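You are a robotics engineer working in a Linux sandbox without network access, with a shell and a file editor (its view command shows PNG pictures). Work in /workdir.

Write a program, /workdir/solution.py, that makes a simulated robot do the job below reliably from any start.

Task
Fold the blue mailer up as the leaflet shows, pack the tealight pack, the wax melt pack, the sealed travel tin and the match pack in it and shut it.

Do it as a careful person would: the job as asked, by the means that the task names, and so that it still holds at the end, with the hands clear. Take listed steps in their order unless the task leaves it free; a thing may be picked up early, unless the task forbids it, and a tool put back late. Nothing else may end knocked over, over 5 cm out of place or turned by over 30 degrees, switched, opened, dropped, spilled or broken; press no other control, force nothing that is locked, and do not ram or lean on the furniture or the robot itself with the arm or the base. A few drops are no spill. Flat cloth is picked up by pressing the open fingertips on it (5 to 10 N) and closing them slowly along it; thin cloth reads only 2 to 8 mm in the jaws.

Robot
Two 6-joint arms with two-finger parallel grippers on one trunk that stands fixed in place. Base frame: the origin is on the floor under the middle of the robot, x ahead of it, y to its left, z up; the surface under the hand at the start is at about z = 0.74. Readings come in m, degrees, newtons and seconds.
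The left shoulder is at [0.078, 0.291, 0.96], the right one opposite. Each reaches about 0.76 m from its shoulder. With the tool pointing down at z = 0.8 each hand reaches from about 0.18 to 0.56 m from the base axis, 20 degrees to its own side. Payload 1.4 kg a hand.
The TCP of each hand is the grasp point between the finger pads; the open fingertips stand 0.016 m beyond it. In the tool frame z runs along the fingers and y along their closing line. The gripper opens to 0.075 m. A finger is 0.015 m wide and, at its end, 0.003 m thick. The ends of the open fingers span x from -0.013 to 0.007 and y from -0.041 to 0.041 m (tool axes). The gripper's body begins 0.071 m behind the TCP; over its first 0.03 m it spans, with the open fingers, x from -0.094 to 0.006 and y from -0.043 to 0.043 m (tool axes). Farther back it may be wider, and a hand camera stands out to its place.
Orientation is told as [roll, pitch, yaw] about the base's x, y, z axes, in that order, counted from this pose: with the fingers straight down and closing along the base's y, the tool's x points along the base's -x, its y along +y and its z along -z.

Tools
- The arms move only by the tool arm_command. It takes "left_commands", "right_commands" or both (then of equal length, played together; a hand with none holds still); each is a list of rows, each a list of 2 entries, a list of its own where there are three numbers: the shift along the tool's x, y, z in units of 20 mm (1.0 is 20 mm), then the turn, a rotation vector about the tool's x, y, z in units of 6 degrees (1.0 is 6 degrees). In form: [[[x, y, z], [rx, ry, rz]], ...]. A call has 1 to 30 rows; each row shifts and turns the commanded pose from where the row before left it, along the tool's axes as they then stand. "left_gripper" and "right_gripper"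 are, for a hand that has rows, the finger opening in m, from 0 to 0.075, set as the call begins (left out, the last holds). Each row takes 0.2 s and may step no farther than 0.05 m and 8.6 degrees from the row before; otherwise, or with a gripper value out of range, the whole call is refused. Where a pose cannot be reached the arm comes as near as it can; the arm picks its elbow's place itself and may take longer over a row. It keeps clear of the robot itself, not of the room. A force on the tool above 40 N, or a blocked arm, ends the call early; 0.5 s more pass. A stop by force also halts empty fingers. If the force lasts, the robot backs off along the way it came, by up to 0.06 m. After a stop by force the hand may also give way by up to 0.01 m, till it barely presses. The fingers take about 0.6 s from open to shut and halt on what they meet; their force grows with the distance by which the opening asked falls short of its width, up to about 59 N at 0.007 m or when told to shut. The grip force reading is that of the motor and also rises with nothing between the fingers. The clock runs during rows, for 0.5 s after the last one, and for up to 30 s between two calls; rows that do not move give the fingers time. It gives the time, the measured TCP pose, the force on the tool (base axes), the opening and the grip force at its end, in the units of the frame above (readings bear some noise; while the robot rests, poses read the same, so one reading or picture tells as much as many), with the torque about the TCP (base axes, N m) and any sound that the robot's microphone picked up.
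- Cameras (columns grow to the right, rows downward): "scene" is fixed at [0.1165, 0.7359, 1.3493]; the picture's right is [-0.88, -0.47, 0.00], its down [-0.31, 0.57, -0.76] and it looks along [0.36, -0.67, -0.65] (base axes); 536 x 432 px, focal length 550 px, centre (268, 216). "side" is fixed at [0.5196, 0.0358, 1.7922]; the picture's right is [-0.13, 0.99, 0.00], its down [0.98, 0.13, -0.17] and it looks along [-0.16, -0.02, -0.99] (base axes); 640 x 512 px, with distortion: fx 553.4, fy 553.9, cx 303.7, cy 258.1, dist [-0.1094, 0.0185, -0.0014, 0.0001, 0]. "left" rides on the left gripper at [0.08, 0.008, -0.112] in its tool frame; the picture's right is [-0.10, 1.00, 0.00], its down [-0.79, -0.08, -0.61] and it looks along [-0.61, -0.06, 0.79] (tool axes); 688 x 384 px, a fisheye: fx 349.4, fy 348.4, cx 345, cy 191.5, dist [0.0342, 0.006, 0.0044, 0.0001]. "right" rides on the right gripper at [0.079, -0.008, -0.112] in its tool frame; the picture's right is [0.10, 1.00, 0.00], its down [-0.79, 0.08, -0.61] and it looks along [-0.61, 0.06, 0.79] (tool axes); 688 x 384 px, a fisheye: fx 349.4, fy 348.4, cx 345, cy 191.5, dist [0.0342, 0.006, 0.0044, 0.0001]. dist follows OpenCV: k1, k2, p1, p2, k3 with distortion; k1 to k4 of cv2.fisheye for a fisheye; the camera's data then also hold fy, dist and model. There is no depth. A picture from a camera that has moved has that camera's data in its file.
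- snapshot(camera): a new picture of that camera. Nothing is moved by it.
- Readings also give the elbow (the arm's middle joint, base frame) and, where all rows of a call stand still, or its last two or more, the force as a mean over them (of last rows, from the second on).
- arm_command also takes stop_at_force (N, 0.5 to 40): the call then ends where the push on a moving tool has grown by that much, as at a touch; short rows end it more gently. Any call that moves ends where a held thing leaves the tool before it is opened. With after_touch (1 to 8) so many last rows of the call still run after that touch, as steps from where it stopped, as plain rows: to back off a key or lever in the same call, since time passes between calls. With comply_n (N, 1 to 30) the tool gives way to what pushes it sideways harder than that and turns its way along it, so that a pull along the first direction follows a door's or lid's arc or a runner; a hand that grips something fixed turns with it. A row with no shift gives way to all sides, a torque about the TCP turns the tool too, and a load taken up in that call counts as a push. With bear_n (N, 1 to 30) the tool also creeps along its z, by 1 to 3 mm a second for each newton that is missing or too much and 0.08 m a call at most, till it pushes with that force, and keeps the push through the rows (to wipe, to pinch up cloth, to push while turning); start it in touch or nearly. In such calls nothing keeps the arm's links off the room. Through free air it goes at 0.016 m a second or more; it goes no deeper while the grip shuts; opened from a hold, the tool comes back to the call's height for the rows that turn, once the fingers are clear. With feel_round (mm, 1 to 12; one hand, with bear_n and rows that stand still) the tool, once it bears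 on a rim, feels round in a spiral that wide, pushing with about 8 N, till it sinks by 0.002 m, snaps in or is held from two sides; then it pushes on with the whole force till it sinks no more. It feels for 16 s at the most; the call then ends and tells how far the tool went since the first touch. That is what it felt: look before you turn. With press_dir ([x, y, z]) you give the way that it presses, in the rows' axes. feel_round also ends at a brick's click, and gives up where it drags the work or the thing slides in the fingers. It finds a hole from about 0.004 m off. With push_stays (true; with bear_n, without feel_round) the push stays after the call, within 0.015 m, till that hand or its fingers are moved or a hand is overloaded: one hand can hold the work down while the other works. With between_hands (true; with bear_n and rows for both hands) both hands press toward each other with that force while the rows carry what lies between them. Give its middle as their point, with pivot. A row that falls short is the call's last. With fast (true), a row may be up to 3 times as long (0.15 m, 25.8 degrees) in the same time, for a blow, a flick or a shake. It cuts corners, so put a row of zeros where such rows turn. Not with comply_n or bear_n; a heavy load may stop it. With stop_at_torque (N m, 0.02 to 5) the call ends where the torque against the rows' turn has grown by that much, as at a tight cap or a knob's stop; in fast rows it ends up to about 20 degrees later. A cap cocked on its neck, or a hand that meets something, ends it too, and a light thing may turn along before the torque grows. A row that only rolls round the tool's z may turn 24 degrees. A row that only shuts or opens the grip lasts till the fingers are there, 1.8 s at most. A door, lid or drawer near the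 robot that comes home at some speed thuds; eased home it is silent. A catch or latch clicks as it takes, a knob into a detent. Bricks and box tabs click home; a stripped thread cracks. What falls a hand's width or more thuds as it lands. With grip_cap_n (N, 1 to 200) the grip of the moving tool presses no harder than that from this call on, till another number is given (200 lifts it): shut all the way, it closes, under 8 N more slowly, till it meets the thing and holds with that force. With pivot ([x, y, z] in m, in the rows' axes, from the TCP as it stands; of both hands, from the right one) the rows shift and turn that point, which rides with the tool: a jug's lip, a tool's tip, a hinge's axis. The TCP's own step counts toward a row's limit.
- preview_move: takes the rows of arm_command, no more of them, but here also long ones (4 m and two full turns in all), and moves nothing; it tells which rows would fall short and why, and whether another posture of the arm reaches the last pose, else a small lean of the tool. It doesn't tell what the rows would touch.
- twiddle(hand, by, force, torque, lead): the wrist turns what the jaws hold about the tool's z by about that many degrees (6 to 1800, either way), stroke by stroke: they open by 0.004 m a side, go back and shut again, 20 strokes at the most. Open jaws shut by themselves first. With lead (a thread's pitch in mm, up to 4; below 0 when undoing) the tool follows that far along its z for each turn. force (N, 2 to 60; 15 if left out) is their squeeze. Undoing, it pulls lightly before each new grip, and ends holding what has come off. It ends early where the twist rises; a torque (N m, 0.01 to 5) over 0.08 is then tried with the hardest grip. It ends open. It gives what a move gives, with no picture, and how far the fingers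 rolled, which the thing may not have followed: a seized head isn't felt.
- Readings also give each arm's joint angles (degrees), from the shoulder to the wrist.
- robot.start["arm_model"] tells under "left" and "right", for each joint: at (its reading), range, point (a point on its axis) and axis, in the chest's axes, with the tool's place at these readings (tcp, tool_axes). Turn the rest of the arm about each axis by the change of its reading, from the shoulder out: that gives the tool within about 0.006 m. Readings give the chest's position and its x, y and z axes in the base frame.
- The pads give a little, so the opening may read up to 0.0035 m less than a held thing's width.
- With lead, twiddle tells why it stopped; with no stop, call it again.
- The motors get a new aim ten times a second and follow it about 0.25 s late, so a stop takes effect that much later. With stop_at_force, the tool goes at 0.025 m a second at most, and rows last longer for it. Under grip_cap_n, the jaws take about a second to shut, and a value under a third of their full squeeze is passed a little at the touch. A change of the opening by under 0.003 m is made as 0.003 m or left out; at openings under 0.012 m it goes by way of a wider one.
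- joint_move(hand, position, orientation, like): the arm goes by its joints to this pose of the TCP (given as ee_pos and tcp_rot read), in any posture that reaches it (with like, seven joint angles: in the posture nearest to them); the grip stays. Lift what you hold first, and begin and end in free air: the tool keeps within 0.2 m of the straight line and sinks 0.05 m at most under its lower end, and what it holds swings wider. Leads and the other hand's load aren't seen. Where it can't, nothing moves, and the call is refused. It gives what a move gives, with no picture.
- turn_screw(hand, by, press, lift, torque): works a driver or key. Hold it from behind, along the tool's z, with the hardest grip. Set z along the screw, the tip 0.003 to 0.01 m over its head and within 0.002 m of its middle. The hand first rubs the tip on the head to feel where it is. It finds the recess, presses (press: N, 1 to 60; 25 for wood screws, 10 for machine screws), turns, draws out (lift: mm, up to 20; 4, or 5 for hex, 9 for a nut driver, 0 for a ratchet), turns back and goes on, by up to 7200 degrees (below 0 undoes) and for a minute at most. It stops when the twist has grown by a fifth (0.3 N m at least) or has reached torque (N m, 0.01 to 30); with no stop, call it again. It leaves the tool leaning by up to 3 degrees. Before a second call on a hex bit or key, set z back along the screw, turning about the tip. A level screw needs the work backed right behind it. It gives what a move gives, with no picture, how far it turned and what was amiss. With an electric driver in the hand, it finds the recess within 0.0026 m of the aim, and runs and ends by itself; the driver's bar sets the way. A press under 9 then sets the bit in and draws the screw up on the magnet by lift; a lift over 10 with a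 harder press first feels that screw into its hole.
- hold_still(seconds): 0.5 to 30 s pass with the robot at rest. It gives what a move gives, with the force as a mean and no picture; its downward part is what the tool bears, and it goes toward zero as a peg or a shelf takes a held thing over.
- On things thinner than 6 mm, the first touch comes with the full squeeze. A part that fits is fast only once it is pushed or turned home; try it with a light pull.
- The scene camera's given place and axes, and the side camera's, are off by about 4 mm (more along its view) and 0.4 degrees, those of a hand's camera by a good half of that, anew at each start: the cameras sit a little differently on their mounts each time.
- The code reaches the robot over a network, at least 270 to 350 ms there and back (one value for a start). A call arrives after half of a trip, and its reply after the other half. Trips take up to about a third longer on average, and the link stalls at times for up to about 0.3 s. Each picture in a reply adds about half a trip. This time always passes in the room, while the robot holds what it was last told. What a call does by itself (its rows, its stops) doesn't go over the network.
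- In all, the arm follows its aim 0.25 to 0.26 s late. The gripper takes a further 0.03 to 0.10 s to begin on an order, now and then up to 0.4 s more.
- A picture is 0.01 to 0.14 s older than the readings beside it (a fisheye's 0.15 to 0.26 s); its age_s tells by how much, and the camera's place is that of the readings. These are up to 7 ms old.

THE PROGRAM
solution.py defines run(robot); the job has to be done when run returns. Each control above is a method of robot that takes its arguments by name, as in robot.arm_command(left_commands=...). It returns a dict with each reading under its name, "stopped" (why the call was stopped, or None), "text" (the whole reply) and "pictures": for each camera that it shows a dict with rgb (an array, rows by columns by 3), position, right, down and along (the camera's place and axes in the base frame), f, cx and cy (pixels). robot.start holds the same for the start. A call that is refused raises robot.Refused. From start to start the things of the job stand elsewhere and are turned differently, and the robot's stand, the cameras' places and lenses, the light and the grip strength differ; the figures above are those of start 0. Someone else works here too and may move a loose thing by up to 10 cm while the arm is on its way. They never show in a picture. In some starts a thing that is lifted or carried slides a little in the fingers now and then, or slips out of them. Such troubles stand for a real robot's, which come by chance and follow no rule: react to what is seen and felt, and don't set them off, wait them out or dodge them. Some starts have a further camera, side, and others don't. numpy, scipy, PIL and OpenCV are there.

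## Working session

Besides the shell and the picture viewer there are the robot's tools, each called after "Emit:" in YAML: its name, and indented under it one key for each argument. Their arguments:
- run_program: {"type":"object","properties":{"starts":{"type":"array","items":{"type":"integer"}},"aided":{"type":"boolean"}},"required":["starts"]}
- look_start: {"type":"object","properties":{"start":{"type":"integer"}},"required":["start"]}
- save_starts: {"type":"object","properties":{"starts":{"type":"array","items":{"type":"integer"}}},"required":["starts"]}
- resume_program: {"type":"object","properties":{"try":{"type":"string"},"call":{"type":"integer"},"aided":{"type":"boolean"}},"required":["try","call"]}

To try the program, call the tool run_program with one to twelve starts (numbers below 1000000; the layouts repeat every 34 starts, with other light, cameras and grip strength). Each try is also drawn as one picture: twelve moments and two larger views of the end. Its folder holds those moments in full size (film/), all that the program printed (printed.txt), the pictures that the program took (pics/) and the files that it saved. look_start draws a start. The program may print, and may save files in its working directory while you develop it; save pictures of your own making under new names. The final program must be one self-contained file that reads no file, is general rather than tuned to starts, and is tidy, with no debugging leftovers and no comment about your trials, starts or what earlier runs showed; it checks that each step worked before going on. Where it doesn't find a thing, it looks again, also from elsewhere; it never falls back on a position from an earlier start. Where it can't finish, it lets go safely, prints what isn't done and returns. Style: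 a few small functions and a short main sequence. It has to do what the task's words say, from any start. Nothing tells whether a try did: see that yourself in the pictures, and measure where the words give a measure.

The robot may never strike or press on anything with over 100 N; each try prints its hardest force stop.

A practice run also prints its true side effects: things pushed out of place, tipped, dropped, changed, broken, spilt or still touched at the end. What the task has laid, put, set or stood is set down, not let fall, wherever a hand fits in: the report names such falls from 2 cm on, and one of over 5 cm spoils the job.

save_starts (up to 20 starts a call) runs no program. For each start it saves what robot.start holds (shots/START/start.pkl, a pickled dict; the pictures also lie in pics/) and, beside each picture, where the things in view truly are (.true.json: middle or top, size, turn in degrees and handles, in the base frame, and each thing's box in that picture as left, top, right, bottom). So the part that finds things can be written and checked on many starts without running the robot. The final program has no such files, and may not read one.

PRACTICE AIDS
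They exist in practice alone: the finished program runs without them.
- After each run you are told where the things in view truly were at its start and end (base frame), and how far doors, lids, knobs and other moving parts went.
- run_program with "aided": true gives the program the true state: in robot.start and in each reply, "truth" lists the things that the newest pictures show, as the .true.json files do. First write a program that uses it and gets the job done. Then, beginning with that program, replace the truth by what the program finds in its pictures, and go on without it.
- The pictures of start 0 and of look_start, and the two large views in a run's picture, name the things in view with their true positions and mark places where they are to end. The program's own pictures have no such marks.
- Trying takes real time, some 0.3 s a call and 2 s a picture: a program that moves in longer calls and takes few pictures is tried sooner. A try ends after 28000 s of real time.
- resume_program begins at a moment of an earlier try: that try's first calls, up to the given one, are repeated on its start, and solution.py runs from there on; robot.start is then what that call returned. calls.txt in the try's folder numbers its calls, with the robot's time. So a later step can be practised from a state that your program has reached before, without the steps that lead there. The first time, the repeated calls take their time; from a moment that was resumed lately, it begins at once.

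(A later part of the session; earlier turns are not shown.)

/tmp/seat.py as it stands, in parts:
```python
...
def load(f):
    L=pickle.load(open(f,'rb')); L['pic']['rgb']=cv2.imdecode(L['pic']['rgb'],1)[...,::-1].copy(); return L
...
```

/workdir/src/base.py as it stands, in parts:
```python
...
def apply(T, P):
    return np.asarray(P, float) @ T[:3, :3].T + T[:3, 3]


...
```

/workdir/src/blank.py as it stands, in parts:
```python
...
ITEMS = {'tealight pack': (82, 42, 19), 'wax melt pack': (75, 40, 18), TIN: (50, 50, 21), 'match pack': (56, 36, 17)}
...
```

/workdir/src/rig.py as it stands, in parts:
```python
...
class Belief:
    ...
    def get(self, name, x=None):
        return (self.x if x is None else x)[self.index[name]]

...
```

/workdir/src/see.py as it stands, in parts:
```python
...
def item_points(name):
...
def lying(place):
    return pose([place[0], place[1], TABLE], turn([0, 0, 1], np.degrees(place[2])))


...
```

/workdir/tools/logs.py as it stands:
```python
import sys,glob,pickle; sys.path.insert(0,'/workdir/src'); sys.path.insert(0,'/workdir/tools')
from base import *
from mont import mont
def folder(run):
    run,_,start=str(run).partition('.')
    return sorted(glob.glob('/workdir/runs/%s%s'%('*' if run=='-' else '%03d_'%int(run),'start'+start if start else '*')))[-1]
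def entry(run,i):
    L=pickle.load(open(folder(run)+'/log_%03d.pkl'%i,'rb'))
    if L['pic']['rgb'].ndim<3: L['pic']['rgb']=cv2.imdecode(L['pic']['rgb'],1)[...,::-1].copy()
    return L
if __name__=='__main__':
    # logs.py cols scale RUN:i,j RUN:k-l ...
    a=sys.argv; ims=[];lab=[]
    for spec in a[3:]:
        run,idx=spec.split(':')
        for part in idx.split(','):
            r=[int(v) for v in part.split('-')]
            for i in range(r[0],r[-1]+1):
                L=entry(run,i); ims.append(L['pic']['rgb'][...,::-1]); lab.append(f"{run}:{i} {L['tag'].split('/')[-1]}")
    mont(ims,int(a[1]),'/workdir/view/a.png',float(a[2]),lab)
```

```bash
cd /workdir && cat src/rig.py
```

```text
from see import *

SPRING = np.array([80, 80, 80, 10, 10, 10.0])
FLEX = np.array([0.31, 0.07, 0.03, 0.04, 0.1, 0.11])
APEX = np.array([[0.007, -0.0385, 0.0133], [0.007, 0.0385, 0.0133]])
HULL = np.array([(x, y, z) for x in (-94, 7) for y in (-45, 45) for z in (-71, -100)] + [(x, y, z) for x in (70, 102) for y in (-20, 20) for z in (-105, -135)]) / 1000
OPEN_HULL = np.vstack([HULL, [(x, y, -0.055) for x in (-0.08, 0.007) for y in (-0.067, 0.067)]])
FINGER = np.array([(x, y, z) for z, slant, thick in ((17, -7, 3), (-30, -52, 17), (-75, -94, 32)) for x in (slant, 8) for y in (-1, thick)])
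BULK = np.array([(x, y, z) for z, half in ((17, 45), (-60, 100), (-280, 100)) for x in (-half, half) for y in (-half, half)]) / 1000
NAME = {'L': 'left', 'R': 'right'}
FOLDS = list(PANELS)


class Failed(Exception):
    """A step has not worked."""


class Belief:
    """A Gaussian over the arms' and cameras' errors, the mailer's place and its fold angles."""
    ARM = [0.05] * 6 + [0.004] * 3 + [0.008] * 3
    CAMERA = [0.004, 0.004, 0.007] + [0.007] * 3
    PARTS = dict(place=[0.02, 0.02, 0.1], **{name: [0.05] for name in FOLDS},
                 left=ARM, right=ARM, scene=CAMERA, side=CAMERA, jitter=[0.0006] * 3 + [0.002] * 3)
    COARSE = np.array([0.005, 0.005, 0.04] + [3.5] * len(FOLDS) + [0.03] * 42)

    def __init__(self):
        ends = np.cumsum([len(v) for v in self.PARTS.values()])
        self.index = {k: np.arange(e - len(v), e) for (k, v), e in zip(self.PARTS.items(), ends)}
        self.x = np.zeros(ends[-1])
        self.cov = np.diag(np.concatenate(list(self.PARTS.values())) ** 2)

    def get(self, name, x=None):
        return (self.x if x is None else x)[self.index[name]]

    def reset(self, name, value, spread):
        i = self.index[name]
        self.x[i], self.cov[i], self.cov[:, i] = value, 0, 0
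        self.cov[i, i] = np.square(spread)

    def loosen(self, name, spread):
        i = self.index[name]
        self.cov[i, i] += np.square(spread)

    def place(self, x=None):
        return lying(self.get('place', x))

    def angles(self, x=None):
        return {name: float(self.get(name, x)[0]) for name in FOLDS}

    def frames(self, x=None):
        return frames_of(self.place(x), self.angles(x))

    def settle(self, views, free, spread):
        """A coarse fit, by silhouettes, of what is too uncertain for its edges to be found."""
        maps, steps = [card_map(view(self.x)) for _, view in views], np.eye(len(self.x))[free] * spread

        def score(z):
            x = self.x + z @ steps
            frames = self.frames(x)
            return sum(cover(view(x), shown, frames) for (_, view), shown in zip(views, maps)) / 40 - z @ z / 2
        z = np.zeros(len(free))
        for way in np.eye(len(free)):
            z = max((z + way * v for v in np.linspace(-3, 3, 13)), key=score)
        return self.x + climb(score, z, np.full(len(free), 0.4), 2)[1] @ steps

    def update(self, views, reaches=(14, 8, 4, 2)):
        """Fits the belief to views: (camera, function from the state to the posed picture). Gives the count of matched edge points."""
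        self.reset('jitter', 0, self.PARTS['jitter'])
        sigma = np.sqrt(np.diag(self.cov))
        parts = {camera for camera, _ in views} | {'jitter', 'place'} | {f for f in FOLDS if sigma[self.index[f]] > 0.1}
        active = np.sort(np.concatenate([self.index[k] for k in parts]))
        prior = np.linalg.inv(self.cov / np.outer(sigma, sigma))
        alone = sigma / np.sqrt(np.diag(prior))
        free = active[alone[active] > self.COARSE[active]]
        x = self.settle(views, free, alone) if len(free) else self.x.copy()
        for reach in reaches:
            frames = self.frames(x)
            found = [(view, find_edges(view(x), frames, reach)) for _, view in views]
            found = [(view, e) for view, e in found if e]
            if not found:
                return 0

            def misfit(x):
                frames = self.frames(x)
                return np.concatenate([edge_misfit(view(x), frames, e) for view, e in found])
            r0, x0 = misfit(x), x.copy()
            J = np.zeros((len(r0), len(x)))
            for i in active:
                J[:, i] = (misfit(x + np.eye(len(x))[i] * sigma[i] * 0.01) - r0) * 100
            for scale in np.geomspace(reach / 2, max(0.5, reach / 8), 8):
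                r = r0 + J @ ((x - x0) / sigma)
                w = 0.25 / (1 + (r / scale) ** 2) ** 2 / max(1, scale) ** 2
                H = J.T @ (J * w[:, None]) + prior
                x = x - sigma * np.linalg.solve(H, J.T @ (w * r) + prior @ ((x - self.x) / sigma))
        self.x, self.cov = x, np.linalg.inv(H) * np.outer(sigma, sigma)
        return int((abs(misfit(x)) < 1.2).sum())

    def agreement(self, views):
        """The share of the mailer's silhouette that shows blue, less the share that shows the table."""
        pics, frames = [view(self.x) for _, view in views], self.frames()
        maps = [card_map(pic) for pic in pics]
        return sum(cover(p, m, frames) for p, m in zip(pics, maps)) / (sum(cover(p, abs(m), frames) for p, m in zip(pics, maps)) + 1)


class Hand:
    """One arm: turns true poses and forces into commands, and readings into true poses and forces."""

    def __init__(self, rig, side):
        start = rig.robot.start
        self.rig, self.name = rig, NAME[side]
        self.kin = Kin(start['arm_model'][self.name], np.array(start['chest position']))
        self.cmd = self.read()
        self.mount = np.linalg.inv(self.cmd) @ camera_pose(start['pictures'][self.name])
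        self.shift = np.zeros(3)

    def reading(self, key):
        return self.rig.last[self.name + '_' + key]

    def opening(self):
        return self.reading('grip_width') * 1000

    def read(self):
        return pose(self.reading('ee_pos'), rpy(*self.reading('tcp_rot')))

    def solve(self, T):
        q, room = self.kin.ik(T, np.radians(self.reading('joint angles'))[[0, 1, 3, 4, 5, 6]])
        if room < -20 and apart(self.kin.fk(q)[0], T)[0] > 0.004:
            raise Failed('the %s hand cannot reach that far' % self.name)
        return q

    def reaches(self, T, hull=OPEN_HULL, spare=0.0):
        """Whether the arm can stand at T, with some room to its joints' ends, to its full stretch and to the robot's body."""
        spare += 0.006 * self.rig.mishaps
        hull, farther = apply(T, hull) - spare, pose((0.015 + spare) * unit(T[:3, 3] - self.kin.point[0])) @ T
        return ((hull[:, 0] > 0.175) | (hull[:, 2] > 0.888)).all() and self.kin.ik(T)[1] > 8 and self.kin.ik(farther)[1] > 0

    def bent(self, read):
        q = self.solve(read)
        return q + FLEX * (q - self.solve(self.cmd))

    def corrected(self, q, x=None):
        e = self.rig.belief.get(self.name, x)
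        T = self.kin.fk(q + e[:6])[0]
        return pose(T[:3, 3] + e[6:9], cv2.Rodrigues(e[9:])[0] @ T[:3, :3])

    def true(self):
        return self.corrected(self.bent(self.read()))

    def command(self, T, *loads):
        """The command under which the tool stands at T while it exerts the loads: force, point, force, point ..."""
        e = self.rig.belief.get(self.name)
        q = self.solve(pose(T[:3, 3] - e[6:9], cv2.Rodrigues(-e[9:])[0] @ T[:3, :3]))
        wrench = sum((np.r_[force, np.cross(point - T[:3, 3], force)] for force, point in zip(loads[::2], loads[1::2])), np.zeros(6))
        sprung = self.kin.jac(q)[1].T @ wrench / SPRING
        sprung /= max(1, np.degrees(abs(sprung).max()) / 12.3)
        return self.kin.fk(q - e[:6] + (1 + FLEX) * sprung)[0]

    def push(self):
        """The force that the fingertips exert, from how far the joints are sprung."""
        q = self.solve(self.read())
        T, J = self.kin.jac(q)
        A = J[:3].T + np.cross(J[3:].T, T[:3, :3] @ [0, 0, 0.015])
        return np.linalg.lstsq(A / SPRING[:, None], self.solve(self.cmd) - q, rcond=None)[0]

    def camera(self):
        """The hand camera's pose, counted from where the fingertips have been seen to be."""
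        return pose(-self.shift) @ self.mount

    def view(self, pic):
        q = self.bent(camera_pose(pic) @ np.linalg.inv(self.mount))
        pic = dict(pic, robot=[project(posed(pic, self.camera()), (FINGER + (0, self.opening() / 2, 0)) * (1, s, 1) / 1000) for s in (-1, 1)])
        return lambda x: posed(pic, self.corrected(q, x) @ twist(self.rig.belief.get('jitter', x)) @ self.camera())

    def tip_shift(self, pic):
        """Where the open fingertips stand in the hand camera's picture, as a shift of the tool."""
        pic = posed(pic, self.mount)
        tips = [find_tip(pic, uv) for uv in project(pic, APEX)]
        if any(t is None for t in tips):
            return None
        fit = least_squares(lambda m: (project(pic, APEX + m / 1000) - tips).ravel(), np.zeros(3))
        return fit.x / 1000 if abs(fit.fun).max() < 1.5 else None


class Rig:
    """Both arms and the cameras."""

    def __init__(self, robot):
        self.robot, self.last, self.belief = robot, robot.start, Belief()
        self.clicks = self.mishaps = 0
        self.hands = {side: Hand(self, side) for side in 'LR'}
        self.fixed = [camera for camera in ('scene', 'side') if camera in robot.start['pictures']]

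    def play(self, ways, grip, options):
        """One call along commanded poses. If card or an item slips from the jaws, it goes on from there."""
        call = dict(options)
        for side, way in ways.items():
            steps = [np.linalg.inv(A) @ B for A, B in zip([self.hands[side].cmd] + way, way)]
            call[NAME[side] + '_commands'] = [[(D[:3, 3] / 0.02).tolist(), (np.degrees(rotvec(D[:3, :3])) / 6).tolist()] for D in steps]
            if side in grip:
                call[NAME[side] + '_gripper'] = float(np.clip(grip[side] / 1000, 0, 0.075))
        self.last = self.robot.arm_command(**call)
        stopped = self.last['stopped']
        self.clicks += sum(line.count('click') for line in self.last['text'].split('\n') if line.startswith('heard'))
        short = [side for side in ways if NAME[side] + ' hand out of reach' in self.last['text']]
        for side, way in ways.items():
            self.hands[side].cmd = self.hands[side].read() if stopped or side in short else way[-1]
        if stopped and 'left the tool' in stopped:
            row = int(re.search(r'\d+', stopped).group())
            self.send({side: way[row - 1:] for side, way in ways.items()}, grip=grip)
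        elif stopped or short:
            raise Failed(stopped or 'a hand could not get to its place')

    def send(self, paths, step=0.02, deg=6.0, grip=None, wait=0, **options):
        """Plays the commanded poses of both hands together, in rows of at most step and deg; grip is in mm."""
        grip = grip or {}
        paths = {h: [self.hands[h].cmd] + paths.get(h, []) for h in {*paths, *grip}}
        n = max(2, *map(len, paths.values()))
        paths = {h: p + p[-1:] * (n - len(p)) for h, p in paths.items()}
        ways = {h: [] for h in paths}
        for i in range(1, n):
            gaps = [apart(p[i - 1], p[i]) for p in paths.values()]
            k = max(1, *(int(np.ceil(max(d / step, a / deg) - 1e-6)) for d, a in gaps))
            for h, p in paths.items():
                ways[h] += [blend(p[i - 1], p[i], (j + 1) / k) for j in range(k)]
        ways = {h: w + w[-1:] * wait for h, w in ways.items()}
        for first in range(0, max(map(len, ways.values())), 30):
            self.play({h: way[first:first + 30] for h, way in ways.items()}, grip, options)

    def move(self, **options):
        """Moves the hands (L=, R=) through true poses; a tuple adds the force to push with there."""
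        paths = {h: options.pop(h) for h in 'LR' if h in options}
        paths = {h: p if isinstance(p, list) else [p] for h, p in paths.items()}
        self.send({h: [self.hands[h].command(*(a if isinstance(a, tuple) else (a,))) for a in p] for h, p in paths.items()}, **options)

    def pause(self, seconds):
        self.last = self.robot.hold_still(seconds=seconds)

    def jump(self, side, T):
        """Goes to T by the joints, which also puts an end to any doubt about the commanded pose."""
        hand = self.hands[side]
        angles = Rot.from_matrix(T[:3, :3] @ DOWN).as_euler('xyz', degrees=True)
        self.last = self.robot.joint_move(hand=hand.name, position=T[:3, 3].tolist(), orientation=angles.tolist())
        hand.cmd = hand.read() if self.last['stopped'] else T

    def view(self, camera):
        pic = self.robot.snapshot(camera=camera)['pictures'][camera]
        for hand in self.hands.values():
            if hand.name == camera:
                return camera, hand.view(pic)
        pic = dict(pic, robot=[project(pic, apply(hand.true(), BULK)) for hand in self.hands.values()])
        return camera, lambda x: posed(pic, camera_pose(pic) @ twist(self.belief.get(camera, x)))
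```

```bash
cd /workdir && for d in runs/083_start*; do echo -n "${d#*start}: "; grep -B1 'berth_item/set_down' $d/log.txt | grep -v '^--' | awk '{for(i=1;i<=NF;i++) if($i=="e") printf "%s%s", $(i+3), (NR%2? ">" : " | ")}'; echo; done; awk '/===== pack_items/,/===== fold_flaps/' runs/083_start102/log.txt | grep -n -B32 WITHDRAW | cut -c1-170
```

```text
100: 6>5 | 6>7 | 5>4 | 7>4 | 
101: 3>4 | 8>5 | 7>6 | 9>5 | 
102: 2>4 | 4>2 | 1>2 | 2>3 | 
103: 5>2 | 4>3 | 2>3 | 4>4 | 
104: 3>2 | 2>3 | 5>3 | 7>5 | 
70: 2>-0 | 1>2 | 5>-2 | 9>18 | 
72: 2>3 | 2>6 | 4>2 | 6>5 | 
73: 5>0 | 5>3 | 1>2 | 2>-0 | 
81: 1>4 | 2>6 | 1>1 | 3>0 | 
91: 2>2 | 2>1 | 3>1 | 3>4 | 
93: 1>-1 | 3>10 | 2>-0 | 18>26 | 
95: 3>2 | 14>21 | 3>1 | 3>1 | 
32- 628.1 c334 #102 ITEM pick/come_over  | wax me 357 340 24 err 4 3 0
33- 631.0 c335   pack_item/pick  | L 345 -38 6 e 3 0 2 F -0.2 -0.3 -0.9 w66.0
34- 635.3 c336   pack_item/pick  | L 342 -39 3 e 0 -1 -0 F 0.1 -0.2 0.5 w39.2
35- 636.6 c337   pack_items/pack_item  | L 343 -40 40 e 1 -2 -4 F 0.2 0.0 2.4 w39.2
36- 641.3 c338   pack_item/fly  | L 175 -37 44 e 0 -2 -1 F 0.3 -0.1 0.9 w39.2
37- 642.8 c339   pack_items/pack_item  | L 176 -38 80 e 1 -3 -5 F -0.0 -0.5 2.6 w39.2
38- 645.3 c340   pack_item/lower_into_mailer  | L 20 -8 84 e 1 -0 -1 F 0.4 -0.2 0.6 w39.2
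39- 645.3 c342 #104 LOOK pack_item/lower_into_mailer n194 ag1.00 at 394 -2 271 err 5 2 0 0.5s
40- 648.8 c343   pack_item/lower_into_mailer  | L 19 -8 37 e -0 -1 1 F 0.3 0.7 -0.5 w39.2
41- 650.7 c344   lower_into_mailer/berth_item  | L 24 -21 31 e -0 -2 1 F 0.2 -0.2 -0.1 w39.2
42- 652.0 c345   lower_into_mailer/berth_item  | L 22 -20 19 e -2 -1 4 F 0.3 -0.2 -1.1 w39.2
43- 653.6 c346   berth_item/set_down  | L 23 -21 9 e -1 -2 2 F 0.3 -0.0 -3.0 w39.2
44- 655.3 c347   berth_item/ease_grip  | L 23 -20 9 e -1 -1 1 F 0.3 -0.1 -0.2 w48.2
45- 658.4 c348   lower_into_mailer/berth_item  | L 26 -8 80 e 2 -1 -5 F -0.1 -0.9 1.9 w48.2
46- 662.9 c351   pack_items/pack_item  | L 174 -35 84 e -1 0 -1 F -0.3 -0.0 0.1 w75.0
47- 666.4 c352   park/fly  | L -334 -110 173 e 0 -2 -2 F 0.0 0.1 1.9 w75.0
48- 668.9 c353   come_over/fly  | R 308 107 78 e 3 -1 4 F -0.1 -0.3 -0.8 w75.0
49- 668.9 c354 #106 ITEM pick/come_over  | sealed 508 -308 -3 err 6 1 -48
50- 671.9 c355   pack_item/pick  | R 310 107 17 e 1 -0 14 F 0.4 0.0 -4.0 w75.0
51- 673.6 c356   pack_item/pick  | R 310 104 70 e 1 -3 -4 F -0.4 -0.0 1.4 w75.0
52- 674.7 c357   come_over/fly  | R 310 105 69 e 2 -3 -4 F -0.5 -0.2 1.6 w75.0
53- 674.7 c358 #107 ITEM pick/come_over  | sealed 509 -309 43 err 7 0 -2
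54- 677.7 c359   pack_item/pick  | R 310 108 17 e 1 -1 14 F 0.4 -0.2 -3.9 w75.0
55- 679.4 c360   pack_item/pick  | R 310 105 70 e 1 -3 -3 F -0.4 -0.3 1.4 w75.0
56- 680.5 c361   come_over/fly  | R 310 106 70 e 1 -3 -4 F -0.4 -0.2 1.5 w75.0
57- 680.5 c362 #108 ITEM pick/come_over  | sealed 509 -309 13 err 7 0 -32
58- 683.5 c363   pack_item/pick  | R 310 108 18 e 1 -1 14 F 0.4 -0.1 -3.9 w75.0
59- 685.2 c364   pack_item/pick  | R 310 105 70 e 1 -4 -4 F -0.4 -0.2 1.6 w75.0
60- 686.3 c365   come_over/fly  | R 310 105 70 e 1 -3 -4 F -0.4 -0.3 1.7 w75.0
61- 686.3 c366 #109 ITEM pick/come_over  | sealed 509 -308 43 err 7 1 -2
62- 689.3 c367   pack_item/pick  | R 310 108 18 e 1 -0 14 F 0.5 -0.2 -3.9 w75.0
63- 691.1 c368   pack_item/pick  | R 309 104 70 e 0 -5 -4 F -0.3 -0.3 1.7 w75.0
64: 691.1 c368 !! WITHDRAW the sealed travel tin does not come into the jaws
```

```bash
cd /workdir && awk '/===== pack_items/,/===== fold_flaps/' runs/083_start102/log.txt | grep -A26 WITHDRAW | cut -c1-170; python3 tools/logs.py 3 0.8 083.102:106,109,110,114,115,116 && python3 - <<'E'
import pickle
for n in (106,109,110,115):
    L=pickle.load(open('/workdir/runs/083_start102/log_%03d.pkl'%n,'rb'))
    print(n,L['cam'],[(t['name'],t.get('centre') or t.get('top'),t.get('yaw')) for t in L['truth'] if 'sampler' not in t['name']], L['true']['R'][:3,3].round(4))
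E
```

```text
 691.1 c368 !! WITHDRAW the sealed travel tin does not come into the jaws
 691.1 c369 #110 PEEK failed at 394 -2 271 err 4 2 -1 front=91(?) back=89(?) tuck=2(?) outerL=90(?) topL=80(?) innerL=99(?) fearL=90(?) bearL=90(?) outerR=89(90) topR=80(
 694.7 c372 !! attempt/withdraw  right hand out of reach, approached as far as the arm can: row 7 (row 7: joint 4 at its end (1 is at the shoulder); short by 0.005 m and 
 699.3 c373   park/fly  | R 324 -123 174 e -1 -1 -0 F 0.0 0.0 0.4 w75.0
 699.3 c373 joint_move
 701.5 c375   park/fly  | L -334 -109 174 e 0 -1 -1 F 0.1 0.0 1.1 w75.0
 701.5 c375 joint_move
 702.5 c380 #114 LOOK attempt/regain n790 ag0.97 at 395 -2 272 err 5 2 0 1.1s
 707.0 c381   park/fly  | L -336 -104 174 e -0 -0 -1 F 0.0 -0.0 0.5 w75.0
 709.8 c382   come_over/fly  | R 311 104 76 e 0 2 3 F 0.3 -0.3 -0.7 w75.0
 709.8 c383 #115 ITEM pick/come_over  | sealed 510 -306 28 err 8 3 -17
 712.7 c384   pack_item/pick  | R 308 103 8 e -1 0 4 F 0.4 -0.1 -1.0 w75.0
 716.9 c385   pack_item/pick  | R 309 102 5 e 1 -1 1 F -0.1 0.0 -0.3 w49.6
 718.4 c386   pack_items/pack_item  | R 309 100 38 e 0 -2 -7 F -0.3 0.2 2.0 w49.6
 721.6 c387   pack_item/fly  | R 175 -36 45 e -0 -1 0 F 0.4 0.4 -0.4 w49.6
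 723.1 c388   pack_items/pack_item  | R 175 -37 80 e 0 -2 -5 F -0.2 -0.4 2.4 w49.6
 725.6 c389   pack_item/lower_into_mailer  | R 33 11 83 e 1 -0 -2 F 0.1 -0.2 0.6 w49.6
 725.6 c391 #117 LOOK pack_item/lower_into_mailer n223 ag0.99 at 395 -2 272 err 5 2 0 0.5s
 729.1 c392   pack_item/lower_into_mailer  | R 31 10 37 e -1 -1 1 F 0.0 0.7 -0.6 w49.6
 730.8 c393   lower_into_mailer/berth_item  | R 57 26 34 e -1 -2 -0 F 0.1 -0.3 0.0 w49.6
 732.0 c394   lower_into_mailer/berth_item  | R 58 28 22 e 0 -0 1 F 0.1 0.2 -0.5 w49.6
 734.1 c395   berth_item/set_down  | R 44 25 15 e 2 -3 2 F 0.2 0.9 -3.6 w49.4
 735.8 c396   berth_item/ease_grip  | R 44 26 14 e 2 -2 1 F 0.1 0.4 -0.6 w58.4
 738.3 c397   lower_into_mailer/berth_item  | R 43 11 80 e 1 -0 -5 F -0.1 -0.7 1.9 w58.4
 742.5 c400   pack_items/pack_item  | R 174 -34 84 e -1 1 -1 F -0.2 -0.4 0.5 w75.0
 743.6 c401   park/fly  | L -337 -103 175 e -1 0 0 F -0.1 -0.1 -0.1 w75.0
 748.1 c402   come_over/fly  | R 300 -3 74 e 0 1 -0 F -0.2 -0.3 0.3 w75.0
106 right [('blue mailer', [0.39, -0.004, 0.741], -88.0), ('tealight pack', [0.424, 0.016, 0.752], -89.0), ('blue mailer inside', [0.394, -0.004, 0.743], -88.0), ('wax melt pack', [0.369, 0.017, 0.752], -89.0), ('sealed travel tin', [0.502, -0.309, 0.75], 45.0), ('match pack', [0.455, -0.258, 0.748], -25.0), ('white votive cup', [0.44, -0.46, 0.766], -90.0), ('blue mailer right lid wing', [0.457, -0.106, 0.858], None), ('blue votive cup', [0.34, -0.46, 0.766], -90.0), ('blue mailer right back ear', [0.426, -0.093, 0.769], None), ('blue mailer right wall top', [0.393, -0.095, 0.8], None), ('blue mailer right outer wall', [0.393, -0.098, 0.771], None), ('blue mailer right inner wall', [0.393, -0.091, 0.772], None), ('blue mailer right front ear', [0.36, -0.096, 0.769], None), ('red votive cup',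 [0.44, -0.56, 0.766], -90.0), ('blue mailer left lid wing', [0.45, 0.101, 0.858], None)] [ 0.5074 -0.3073  0.8329]
109 right [('blue mailer', [0.39, -0.004, 0.741], -88.0), ('tealight pack', [0.424, 0.016, 0.752], -89.0), ('blue mailer inside', [0.394, -0.004, 0.743], -88.0), ('wax melt pack', [0.369, 0.017, 0.752], -89.0), ('sealed travel tin', [0.502, -0.309, 0.75], 45.0), ('match pack', [0.455, -0.258, 0.748], -25.0), ('white votive cup', [0.44, -0.46, 0.766], -90.0), ('blue mailer right lid wing', [0.457, -0.106, 0.858], None), ('blue votive cup', [0.34, -0.46, 0.766], -90.0), ('blue mailer right back ear', [0.426, -0.093, 0.769], None), ('blue mailer right wall top', [0.393, -0.095, 0.8], None), ('blue mailer right outer wall', [0.393, -0.098, 0.771], None), ('blue mailer right inner wall', [0.393, -0.091, 0.772], None), ('blue mailer right front ear', [0.36, -0.096, 0.769], None), ('red votive cup', [0.44, -0.56, 0.766], -90.0), ('blue mailer left lid wing', [0.45, 0.101, 0.858], None)] [ 0.5064 -0.3092  0.825 ]
110 scene [('blue mailer', [0.39, -0.004, 0.741], -88.0), ('tealight pack', [0.424, 0.016, 0.752], -89.0), ('blue mailer inside', [0.394, -0.004, 0.743], -88.0), ('wax melt pack', [0.369, 0.017, 0.752], -89.0), ('sealed travel tin', [0.502, -0.309, 0.75], 45.0), ('match pack', [0.455, -0.258, 0.748], -25.0), ('white votive cup', [0.44, -0.46, 0.766], -90.0), ('blue mailer right lid wing', [0.457, -0.106, 0.858], None), ('blue votive cup', [0.34, -0.46, 0.766], -90.0), ('blue mailer right back ear', [0.426, -0.093, 0.769], None), ('blue mailer right wall top', [0.393, -0.095, 0.8], None), ('blue mailer right outer wall', [0.393, -0.098, 0.771], None), ('blue mailer right inner wall', [0.393, -0.091, 0.772], None), ('blue mailer right front ear', [0.36, -0.096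, 0.769], None), ('red votive cup', [0.44, -0.56, 0.766], -90.0), ('blue mailer left lid wing', [0.45, 0.101, 0.858], None)] [ 0.5047 -0.3081  0.8254]
115 right [('blue mailer', [0.39, -0.004, 0.741], -88.0), ('tealight pack', [0.424, 0.016, 0.752], -89.0), ('blue mailer inside', [0.394, -0.004, 0.743], -88.0), ('wax melt pack', [0.369, 0.017, 0.752], -89.0), ('sealed travel tin', [0.502, -0.309, 0.75], 45.0), ('match pack', [0.455, -0.258, 0.748], -25.0), ('white votive cup', [0.44, -0.46, 0.766], -90.0), ('blue mailer right lid wing', [0.457, -0.106, 0.858], None), ('blue votive cup', [0.34, -0.46, 0.766], -90.0), ('blue mailer right wall top', [0.393, -0.095, 0.8], None), ('blue mailer right outer wall', [0.393, -0.098, 0.771], None), ('blue mailer right inner wall', [0.393, -0.091, 0.772], None), ('red votive cup', [0.44, -0.56, 0.766], -90.0), ('blue mailer left lid wing', [0.45, 0.101, 0.858], None), ('blue mailer left wall top', [0.387, 0.086, 0.8], None), ('blue mailer left front ear', [0.354, 0.084, 0.769], None)] [ 0.5113 -0.3083  0.8318]
```

View /workdir/view/a.png

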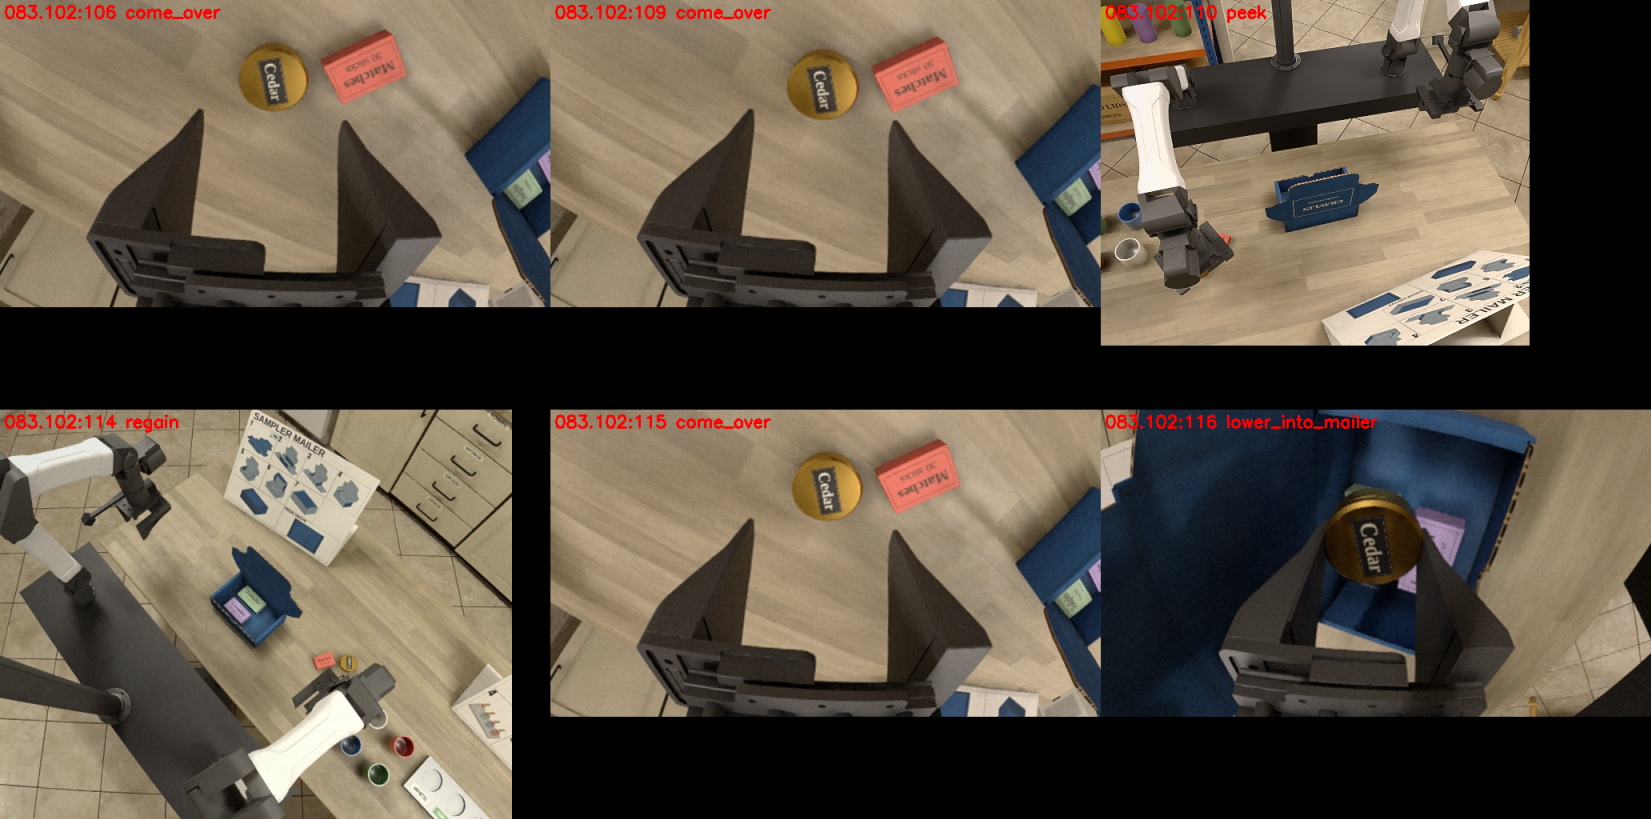

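```bash
cd /workdir && grep 'ITEM' runs/083_start102/log.txt | cut -c1-190 | head -20; cat > /tmp/gaps.py <<'E'
import sys,re; sys.path.insert(0,'/workdir/tools')
from logs import *
from see import *
from multiprocessing import Pool
def one(d):
    last={}; o=[]
    for f in sorted(glob.glob(d+'/log_*.pkl'))[:135]:
        try: L=pickle.load(open(f,'rb'))
        except Exception: continue
        T={t['name']:t for t in L.get('truth') or []}
        ch=[]
        for n in ITEMS:
            if n in T and T[n]['centre'][2]<0.756:
                p=np.array([*T[n]['centre'][:2],np.radians(T[n]['yaw'])])
                if n in last and np.linalg.norm(p[:2]-last[n][:2])>0.02: ch.append(n)
                last[n]=p
        for n in ch:
            if abs(last[n][1])<0.12: continue
            fp=lambda n: apply(lying(last[n]),item_points(n))[:,:2]
            g=min((np.linalg.norm(fp(n)[:,None]-fp(m)[None],axis=2).min(),m) for m in last if m!=n)
            if g[0]<0.03: o.append('%s #%s %s %s-%s gap %.0f'%(d.split('/')[-1],f[-7:-4],L['tag'][-20:],n[:5],g[1][:5],g[0]*1000))
    return o
ds=[d for r in ('066','068','069','071','074','078','079','083') for d in sorted(glob.glob('/workdir/runs/%s_start*'%r))]
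print(len(ds))
with Pool(8) as p:
    for o in p.map(one,ds):
        for l in o: print(l)
E
nproc; time python3 /tmp/gaps.py
```

```text
  50.9 c33 #17 ITEM survey/seek_items  | tealig unseen (in view at [0.249, 0.328, 0.749]) | wax me 357 342 24 err 4 5 -0
  50.9 c34 #18 ITEM survey/seek_items  | sealed 367 -218 -16 err 2 3 -88 | match  403 -302 154 err 2 4 0
  54.2 c36 #19 ITEM survey/seek_items  | tealig unseen (in view at [0.249, 0.328, 0.749])
  57.0 c38 #20 ITEM survey/seek_items  | tealig unseen (in view at [0.249, 0.328, 0.749])
  60.1 c40 #21 ITEM survey/seek_items  | tealig 252 335 78 err 3 7 1
  63.4 c42 #22 ITEM pick/come_over  | sealed 368 -217 28 err 3 4 -44
  81.7 c51 #23 ITEM clear_table/put_aside  | sealed 509 -305 0 err 7 4 -45 | match  unseen (in view at [0.401, -0.306, 0.748])
 566.7 c302 #96 ITEM pick/come_over  | tealig 253 331 78 err 4 3 1
 586.0 c311 #97 ITEM pack_item/put_aside  | tealig 469 301 164 err 7 4 -1 | wax me unseen (in view at [0.353, 0.337, 0.749])
 588.9 c314 #98 ITEM pick/come_over  | tealig 469 300 -16 err 7 3 -1
 628.1 c334 #102 ITEM pick/come_over  | wax me 357 340 24 err 4 3 0
 668.9 c354 #106 ITEM pick/come_over  | sealed 508 -308 -3 err 6 1 -48
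 674.7 c358 #107 ITEM pick/come_over  | sealed 509 -309 43 err 7 0 -2
 680.5 c362 #108 ITEM pick/come_over  | sealed 509 -309 13 err 7 0 -32
 686.3 c366 #109 ITEM pick/come_over  | sealed 509 -308 43 err 7 1 -2
 709.8 c383 #115 ITEM pick/come_over  | sealed 510 -306 28 err 8 3 -17
 748.1 c403 #119 ITEM pick/come_over  | match  459 -255 156 err 5 2 1
 750.4 c405 #120 ITEM pick/come_over  | match  460 -254 -25 err 6 3 -0
2
96
066_start12 #094 pack_item/put_aside teali-wax m gap 29
069_start27 #119 pack_item/put_aside seale-match gap 30
083_start102 #087 fold_sides/roll_side match-seale gap 13
real	0m22.551s
user	0m5.753s
sys	0m5.328s
```

```bash
cd /workdir && cat src/fold.py
```

```text
from rig import *

X, Y, Z = np.eye(3)
SIGN = {'L': -1, 'R': 1}
OTHER = {'L': 'R', 'R': 'L'}
PARK = {'L': pose([0.28, 0.33, 0.93], DOWN), 'R': pose([0.28, -0.33, 0.93], DOWN)}
TIP = np.array([0.001, 0.0, 0.0153])
TRAVEL = dict(step=0.035, deg=8)
HAND_BOXES = np.array([((-28, -45, -4), (8, 45, 17)), ((-50, -53, -28), (8, 53, -4)), ((-72, -60, -50), (8, 60, -28)),
                       ((-94, -66, -200), (8, 66, -50)), ((0, -20, -138), (102, 20, -105))]) / 1000


def aim(spin=0, out=0, back=0):
    """A hand's axes in the mailer's frame: fingers down and closing along x, camera in front;
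    then spun about z, and its body leant toward +y (back) and +x (out)."""
    return turn(Y, out) @ turn(X, -back) @ turn(Z, spin) @ np.array([[0, -1, 0], [-1, 0, 0], [0, 0, -1.0]])


def raised(T, mm):
    return pose(mm / 1000 * Z) @ T


class Arc:
    """The way of a fingertip that rides at a point of a panel while a crease turns."""

    def __init__(self, job, crease, point, axes, panel=None, pad=0, **bent):
        self.job, self.crease, self.point, self.axes, self.pad = job, crease, point, axes, pad
        self.panel, self.bent = panel or crease, bent

    def at(self, angle):
        return self.job.on_panel(self.panel, self.point, **self.bent, **{self.crease: angle})

    def spoke(self, angle):
        return (self.at(angle) - self.at(angle + 180)) / 2

    def spot(self, angle, across=0.0, along=0.0, shift=(0, 0, 0)):
        force = across * unit(self.spoke(angle + 90)) - along * unit(self.spoke(angle))
        axes = self.axes(angle) if callable(self.axes) else self.axes
        return self.job.spot(self.at(angle) + shift, axes, self.pad, force)

    def felt(self, near):
        """The angle at which the fingertip stands, and how hard it turns the panel."""
        tip, force = self.job.feel(self.job.worker, self.pad)
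        d = tip - self.at(near) + self.spoke(near)
        angle = near + np.degrees(np.arctan2(d @ self.spoke(near + 90), d @ self.spoke(near)))
        return angle, force @ unit(self.spoke(angle + 90))


class Job:
    """Two-handed work in the mailer's frame (mm), which may be mirrored in x."""

    def __init__(self, rig):
        self.rig, self.belief, self.holding, self.braced = rig, rig.belief, None, False
        self.items, self.room, self.carried = {}, None, None
        self.rolled, self.latched, self.packed, self.folded = set(), set(), set(), set()
        self.sides('R')

    def sides(self, worker, mirror=None):
        self.worker, self.helper, self.mirror = worker, OTHER[worker], mirror or SIGN[worker]

    def frame(self):
        return self.belief.place() @ np.diag([self.mirror, 1, 1, 1])

    def name(self, panel):
        """The panel's full name; of a pair, the one on the +x side."""
        return panel if panel in PANELS else panel + 'LR'[self.mirror > 0]

    def angle(self, panel):
        return self.belief.angles()[self.name(panel)]

    def expect(self, spread=3.0, **angles):
        for panel, angle in angles.items():
            self.belief.reset(self.name(panel), angle, spread)

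    def doubt(self, spread, *panels):
        for panel in panels:
            self.belief.loosen(self.name(panel), spread)

    def on_panel(self, panel, point, **bent):
        angles = {**self.belief.angles(), **{self.name(k): v for k, v in bent.items()}}
        flip = np.array([self.mirror, 1, 1])
        return flip * apply(panel_pose(self.name(panel), angles), flip * point / 1000) * 1000

    def tip(self, pad):
        """A point of the fingertips in the tool's frame: pad is its offset along the closing line, or (toward the camera, that)."""
        x, y = pad if isinstance(pad, tuple) else (0, pad)
        return TIP + np.array([x, self.mirror * y, 0]) / 1000

    def spot(self, point, axes, pad=0, force=(0, 0, 0)):
        """Pose, force and contact point of a hand whose fingertip is at point."""
        M = self.frame()
        P, R = apply(M, np.divide(point, 1000)), M[:3, :3] @ axes @ np.diag([1, self.mirror, 1])
        return pose(P - R @ self.tip(pad), R), M[:3, :3] @ force, P

    def feel(self, side, pad=0):
        """A fingertip's place and push."""
        hand, back = self.rig.hands[side], np.linalg.inv(self.frame())
        return apply(back @ hand.true(), self.tip(pad)) * 1000, back[:3, :3] @ hand.push()

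    def lag(self, spot):
        """How far the working hand has stayed from a spot."""
        return apart(self.rig.hands[self.worker].true(), spot[0])[0] * 1000

    def help(self, spots, grip=None, **options):
        self.rig.move(**{self.helper: spots}, grip=None if grip is None else {self.helper: grip}, **options)

    def work(self, spots, grip=None, **options):
        """Moves the working hand, while a holding hand takes up its push."""
        paths = {self.worker: spots}
        if self.holding:
            T, press, P = self.holding
            if self.braced:
                paths[self.helper] = [(T, press, P, -force, point) for _, force, point in spots]
            else:
                extra = [0.5 * F * (1, 1, 0) + max(0, np.linalg.norm([*F[:2], max(F[2], 0)]) + 0.6 * min(F[2], 0)) * Z for _, F, _ in spots]
                paths[self.helper] = [(T, press - more, P) for more in extra]
        self.rig.move(**paths, grip=None if grip is None else {self.worker: grip}, **options)

    def hover(self, point, axes, grip):
        """Brings the helping hand to a point by the mailer, and follows if a look shows that to have moved."""
        for _ in range(3):
            goal = self.spot(point, axes)[0]
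            far = apart(self.rig.hands[self.helper].true(), goal)[0] > 0.2
            self.help(self.way_round(self.helper, goal) if far else [goal], grip=grip, **TRAVEL)
            self.look(0.006)
            if apart(goal, self.spot(point, axes)[0])[0] < 0.018:
                return

    def hold(self, point, axes, press=7, above=70):
        """Pins the mailer to the table with the helping hand's closed fingertips."""
        p = np.array([*point, 4.0])
        self.hover(p + above * Z, axes, 0)
        self.holding = self.spot(p, axes, force=-press * Z)
        self.help([self.spot(p + 10 * Z, axes), self.spot(p, axes), self.holding], step=0.012)

    def pinch(self, point, axes, above=60):
        """Takes the front wall from above with the helping hand, whose jaws open the wider the farther it leans out."""
        self.hover(np.add(point, above * Z), axes, 40)
        lean = np.clip(6 * self.rig.mishaps - 60 - self.on_panel('front', (0, -116, 0))[1], 0, 34)
        self.help([self.spot(np.add(point, (0, -lean / 2, up)), axes) for up in (above, 0)], grip=40 + lean, step=0.015)
        self.holding = self.spot(point, axes)
        self.help([self.holding], grip=0, wait=3)
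        self.check_pinch(self.helper, 'front')
        self.expect(front=90)

    def check_pinch(self, side, panel):
        if not 1.2 < self.rig.hands[side].opening() < 4:
            self.doubt(10, panel)
            raise Failed('the %s is not between the fingers' % panel)

    def bear(self, press):
        """Presses the pinched mailer down."""
        T, _, P = self.holding
        self.holding = T, -press * Z, P
        self.help([T, self.holding], step=0.012)

    def heel(self, degrees):
        """Lifts the pinched mailer's +x side, about the far end of its other side flap."""
        M, foot, R = self.frame(), -0.2 * X, turn(Y, -degrees)
        self.help([self.holding[0], M @ pose(foot - R @ foot, R) @ np.linalg.inv(M) @ self.holding[0]], step=0.012)

    def let_go(self, above=70, grip=None):
        T, self.holding, self.braced = self.holding[0], None, False
        if grip:
            self.help([T], step=0.012)
            self.help([T], grip=grip, wait=2)
        self.help([T, raised(T, above)], step=0.015)

    def sweep(self, arc, start, end, across, along=0.0, stride=20, limit=26):
        """Turns a panel along an arc, pushing as hard as it proves to need."""
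        aimed = reached = start
        for _ in range(int((end - start) / stride) + 14):
            goal = min(end, aimed + stride, reached + stride + 5)
            self.work([arc.spot(a, across, along) for a in np.linspace(aimed, goal, 2 + int(abs(goal - aimed) / 15))[1:]], step=0.008)
            aimed = goal
            reached, felt = arc.felt(aimed)
            self.expect(**{arc.crease: reached})
            if aimed == end and (reached > end - 1.5 or across == limit):
                break
            across = min(limit, max(felt, across + 0.2 * np.radians(aimed - reached) * np.linalg.norm(arc.spoke(aimed))))
        if reached < end - 16:
            raise Failed('the %s does not fold' % arc.crease)

    def look(self, moved=0.003, cameras=('left', 'right', 'scene')):
        """Corrects the belief by pictures, and seeks farther if the mailer is not where it was thought to be."""
        views = [self.rig.view(camera) for camera in cameras]
        for hand in NAME.values():
            self.belief.loosen(hand, [0] * 6 + [0.001] * 3 + [0.003] * 3)
        belief, fits = self.belief, []
        before = belief.x, belief.cov
        for spread in (moved, 0.035, 0.015):
            belief.x, belief.cov = before[0].copy(), before[1].copy()
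            if len(fits) == 2:
                place = find_mailer([view(belief.x) for _, view in views], belief.angles())
                belief.reset('place', belief.get('place') if place is None else place, 0.001)
            belief.loosen('place', (spread, spread, min(8 * spread, 0.2)))
            matched = belief.update(views)
            fits.append((belief.agreement(views) - 0.03 * len(fits), belief.x, belief.cov))
            if not moved or (matched > 60 and fits[-1][0] > 0.88):
                break
        agreement, belief.x, belief.cov = max(fits, key=lambda fit: fit[0])
        if agreement < 0.7:
            raise Failed('the mailer does not look as it should')
        return views

    def clearances(self, poses):
        """How far an open hand keeps from the standing parts of the mailer, at each of the poses."""
        rim = carried(self.belief.frames()[RIM_PANEL], RIM_POINT)
        points = np.vstack([rim, (rim + [rim[RIM_PANEL == k].mean(0) for k in RIM_PANEL]) / 2])
        points = points[points[:, 2] > TABLE + 0.015]
        local = np.array([apply(np.linalg.inv(T), points) for T in poses])[:, :, None]
        return np.linalg.norm(local - np.clip(local, HAND_BOXES[:, 0], HAND_BOXES[:, 1]), axis=3).min((1, 2), initial=1.0)

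    def way_round(self, side, T):
        """A hand's way to T through free air, which swings out to its own side, goes over the top or passes in front where the mailer is in between."""
        def wide(A):
            return pose(-SIGN[side] * max(0, 0.28 + SIGN[side] * A[1, 3]) * Y) @ A

        def high(A):
            return pose(max(0, 1.02 - A[2, 3]) * Z) @ A

        def near(A):
            return pose([min(0, 0.25 - A[0, 3]), 0, max(0, 0.95 - A[2, 3])]) @ A

        def along(way):
            return [blend(A, B, s) for A, B in zip([start] + way, way) for s in np.linspace(0, 1, 2 + int(max(np.divide(apart(A, B), (0.015, 15)))))]
        hand = self.rig.hands[side]
        start = hand.true()
        ways = [[T], [wide(start), T], [wide(T), T], [wide(start), wide(T), T]]
        ways += [[by(start), by(T), T] for by in (high, near) if hand.reaches(by(start)) and hand.reaches(by(T))]
        ways.sort(key=lambda way: np.sum(np.maximum(0, 0.04 - self.clearances(along(way))) ** 2) + 2e-4 * len(way))
        return next((way for way in ways if all(hand.kin.ik(A)[1] > 0 for A in along(way)[1:-1])), ways[0])

    def fly(self, goals, grip=None):
        self.rig.move(**{side: self.way_round(side, T) for side, T in goals.items()}, grip=None if grip is None else dict.fromkeys(goals, grip), **TRAVEL)

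    def park(self, sides='LR'):
        self.fly({side: PARK[side] for side in sides})

    def withdraw(self):
        """Lets go of everything, draws both hands back along their fingers and parks them."""
        self.holding, self.braced, self.carried = None, False, None
        busy = [side for side in (self.worker, self.helper) if apart(self.rig.hands[side].read(), PARK[side])[0] > 0.06]
        for side in busy:
            hand = self.rig.hands[side]
            T = hand.read()
            back = T @ pose(-0.07 * Z)
            for path, options in (([T], {}), ([T], dict(grip={side: hand.opening() + 18}, grip_cap_n=200)), ([back, raised(back, np.clip(980 - 1000 * back[2, 3], 0, 60))], {})):
                with suppress(Failed):
                    self.rig.send({side: path}, step=0.012, wait=2, **options)
        for side in (self.worker, self.helper):
            with suppress(Failed):
                self.park(side)
            self.rig.jump(side, PARK[side])
```

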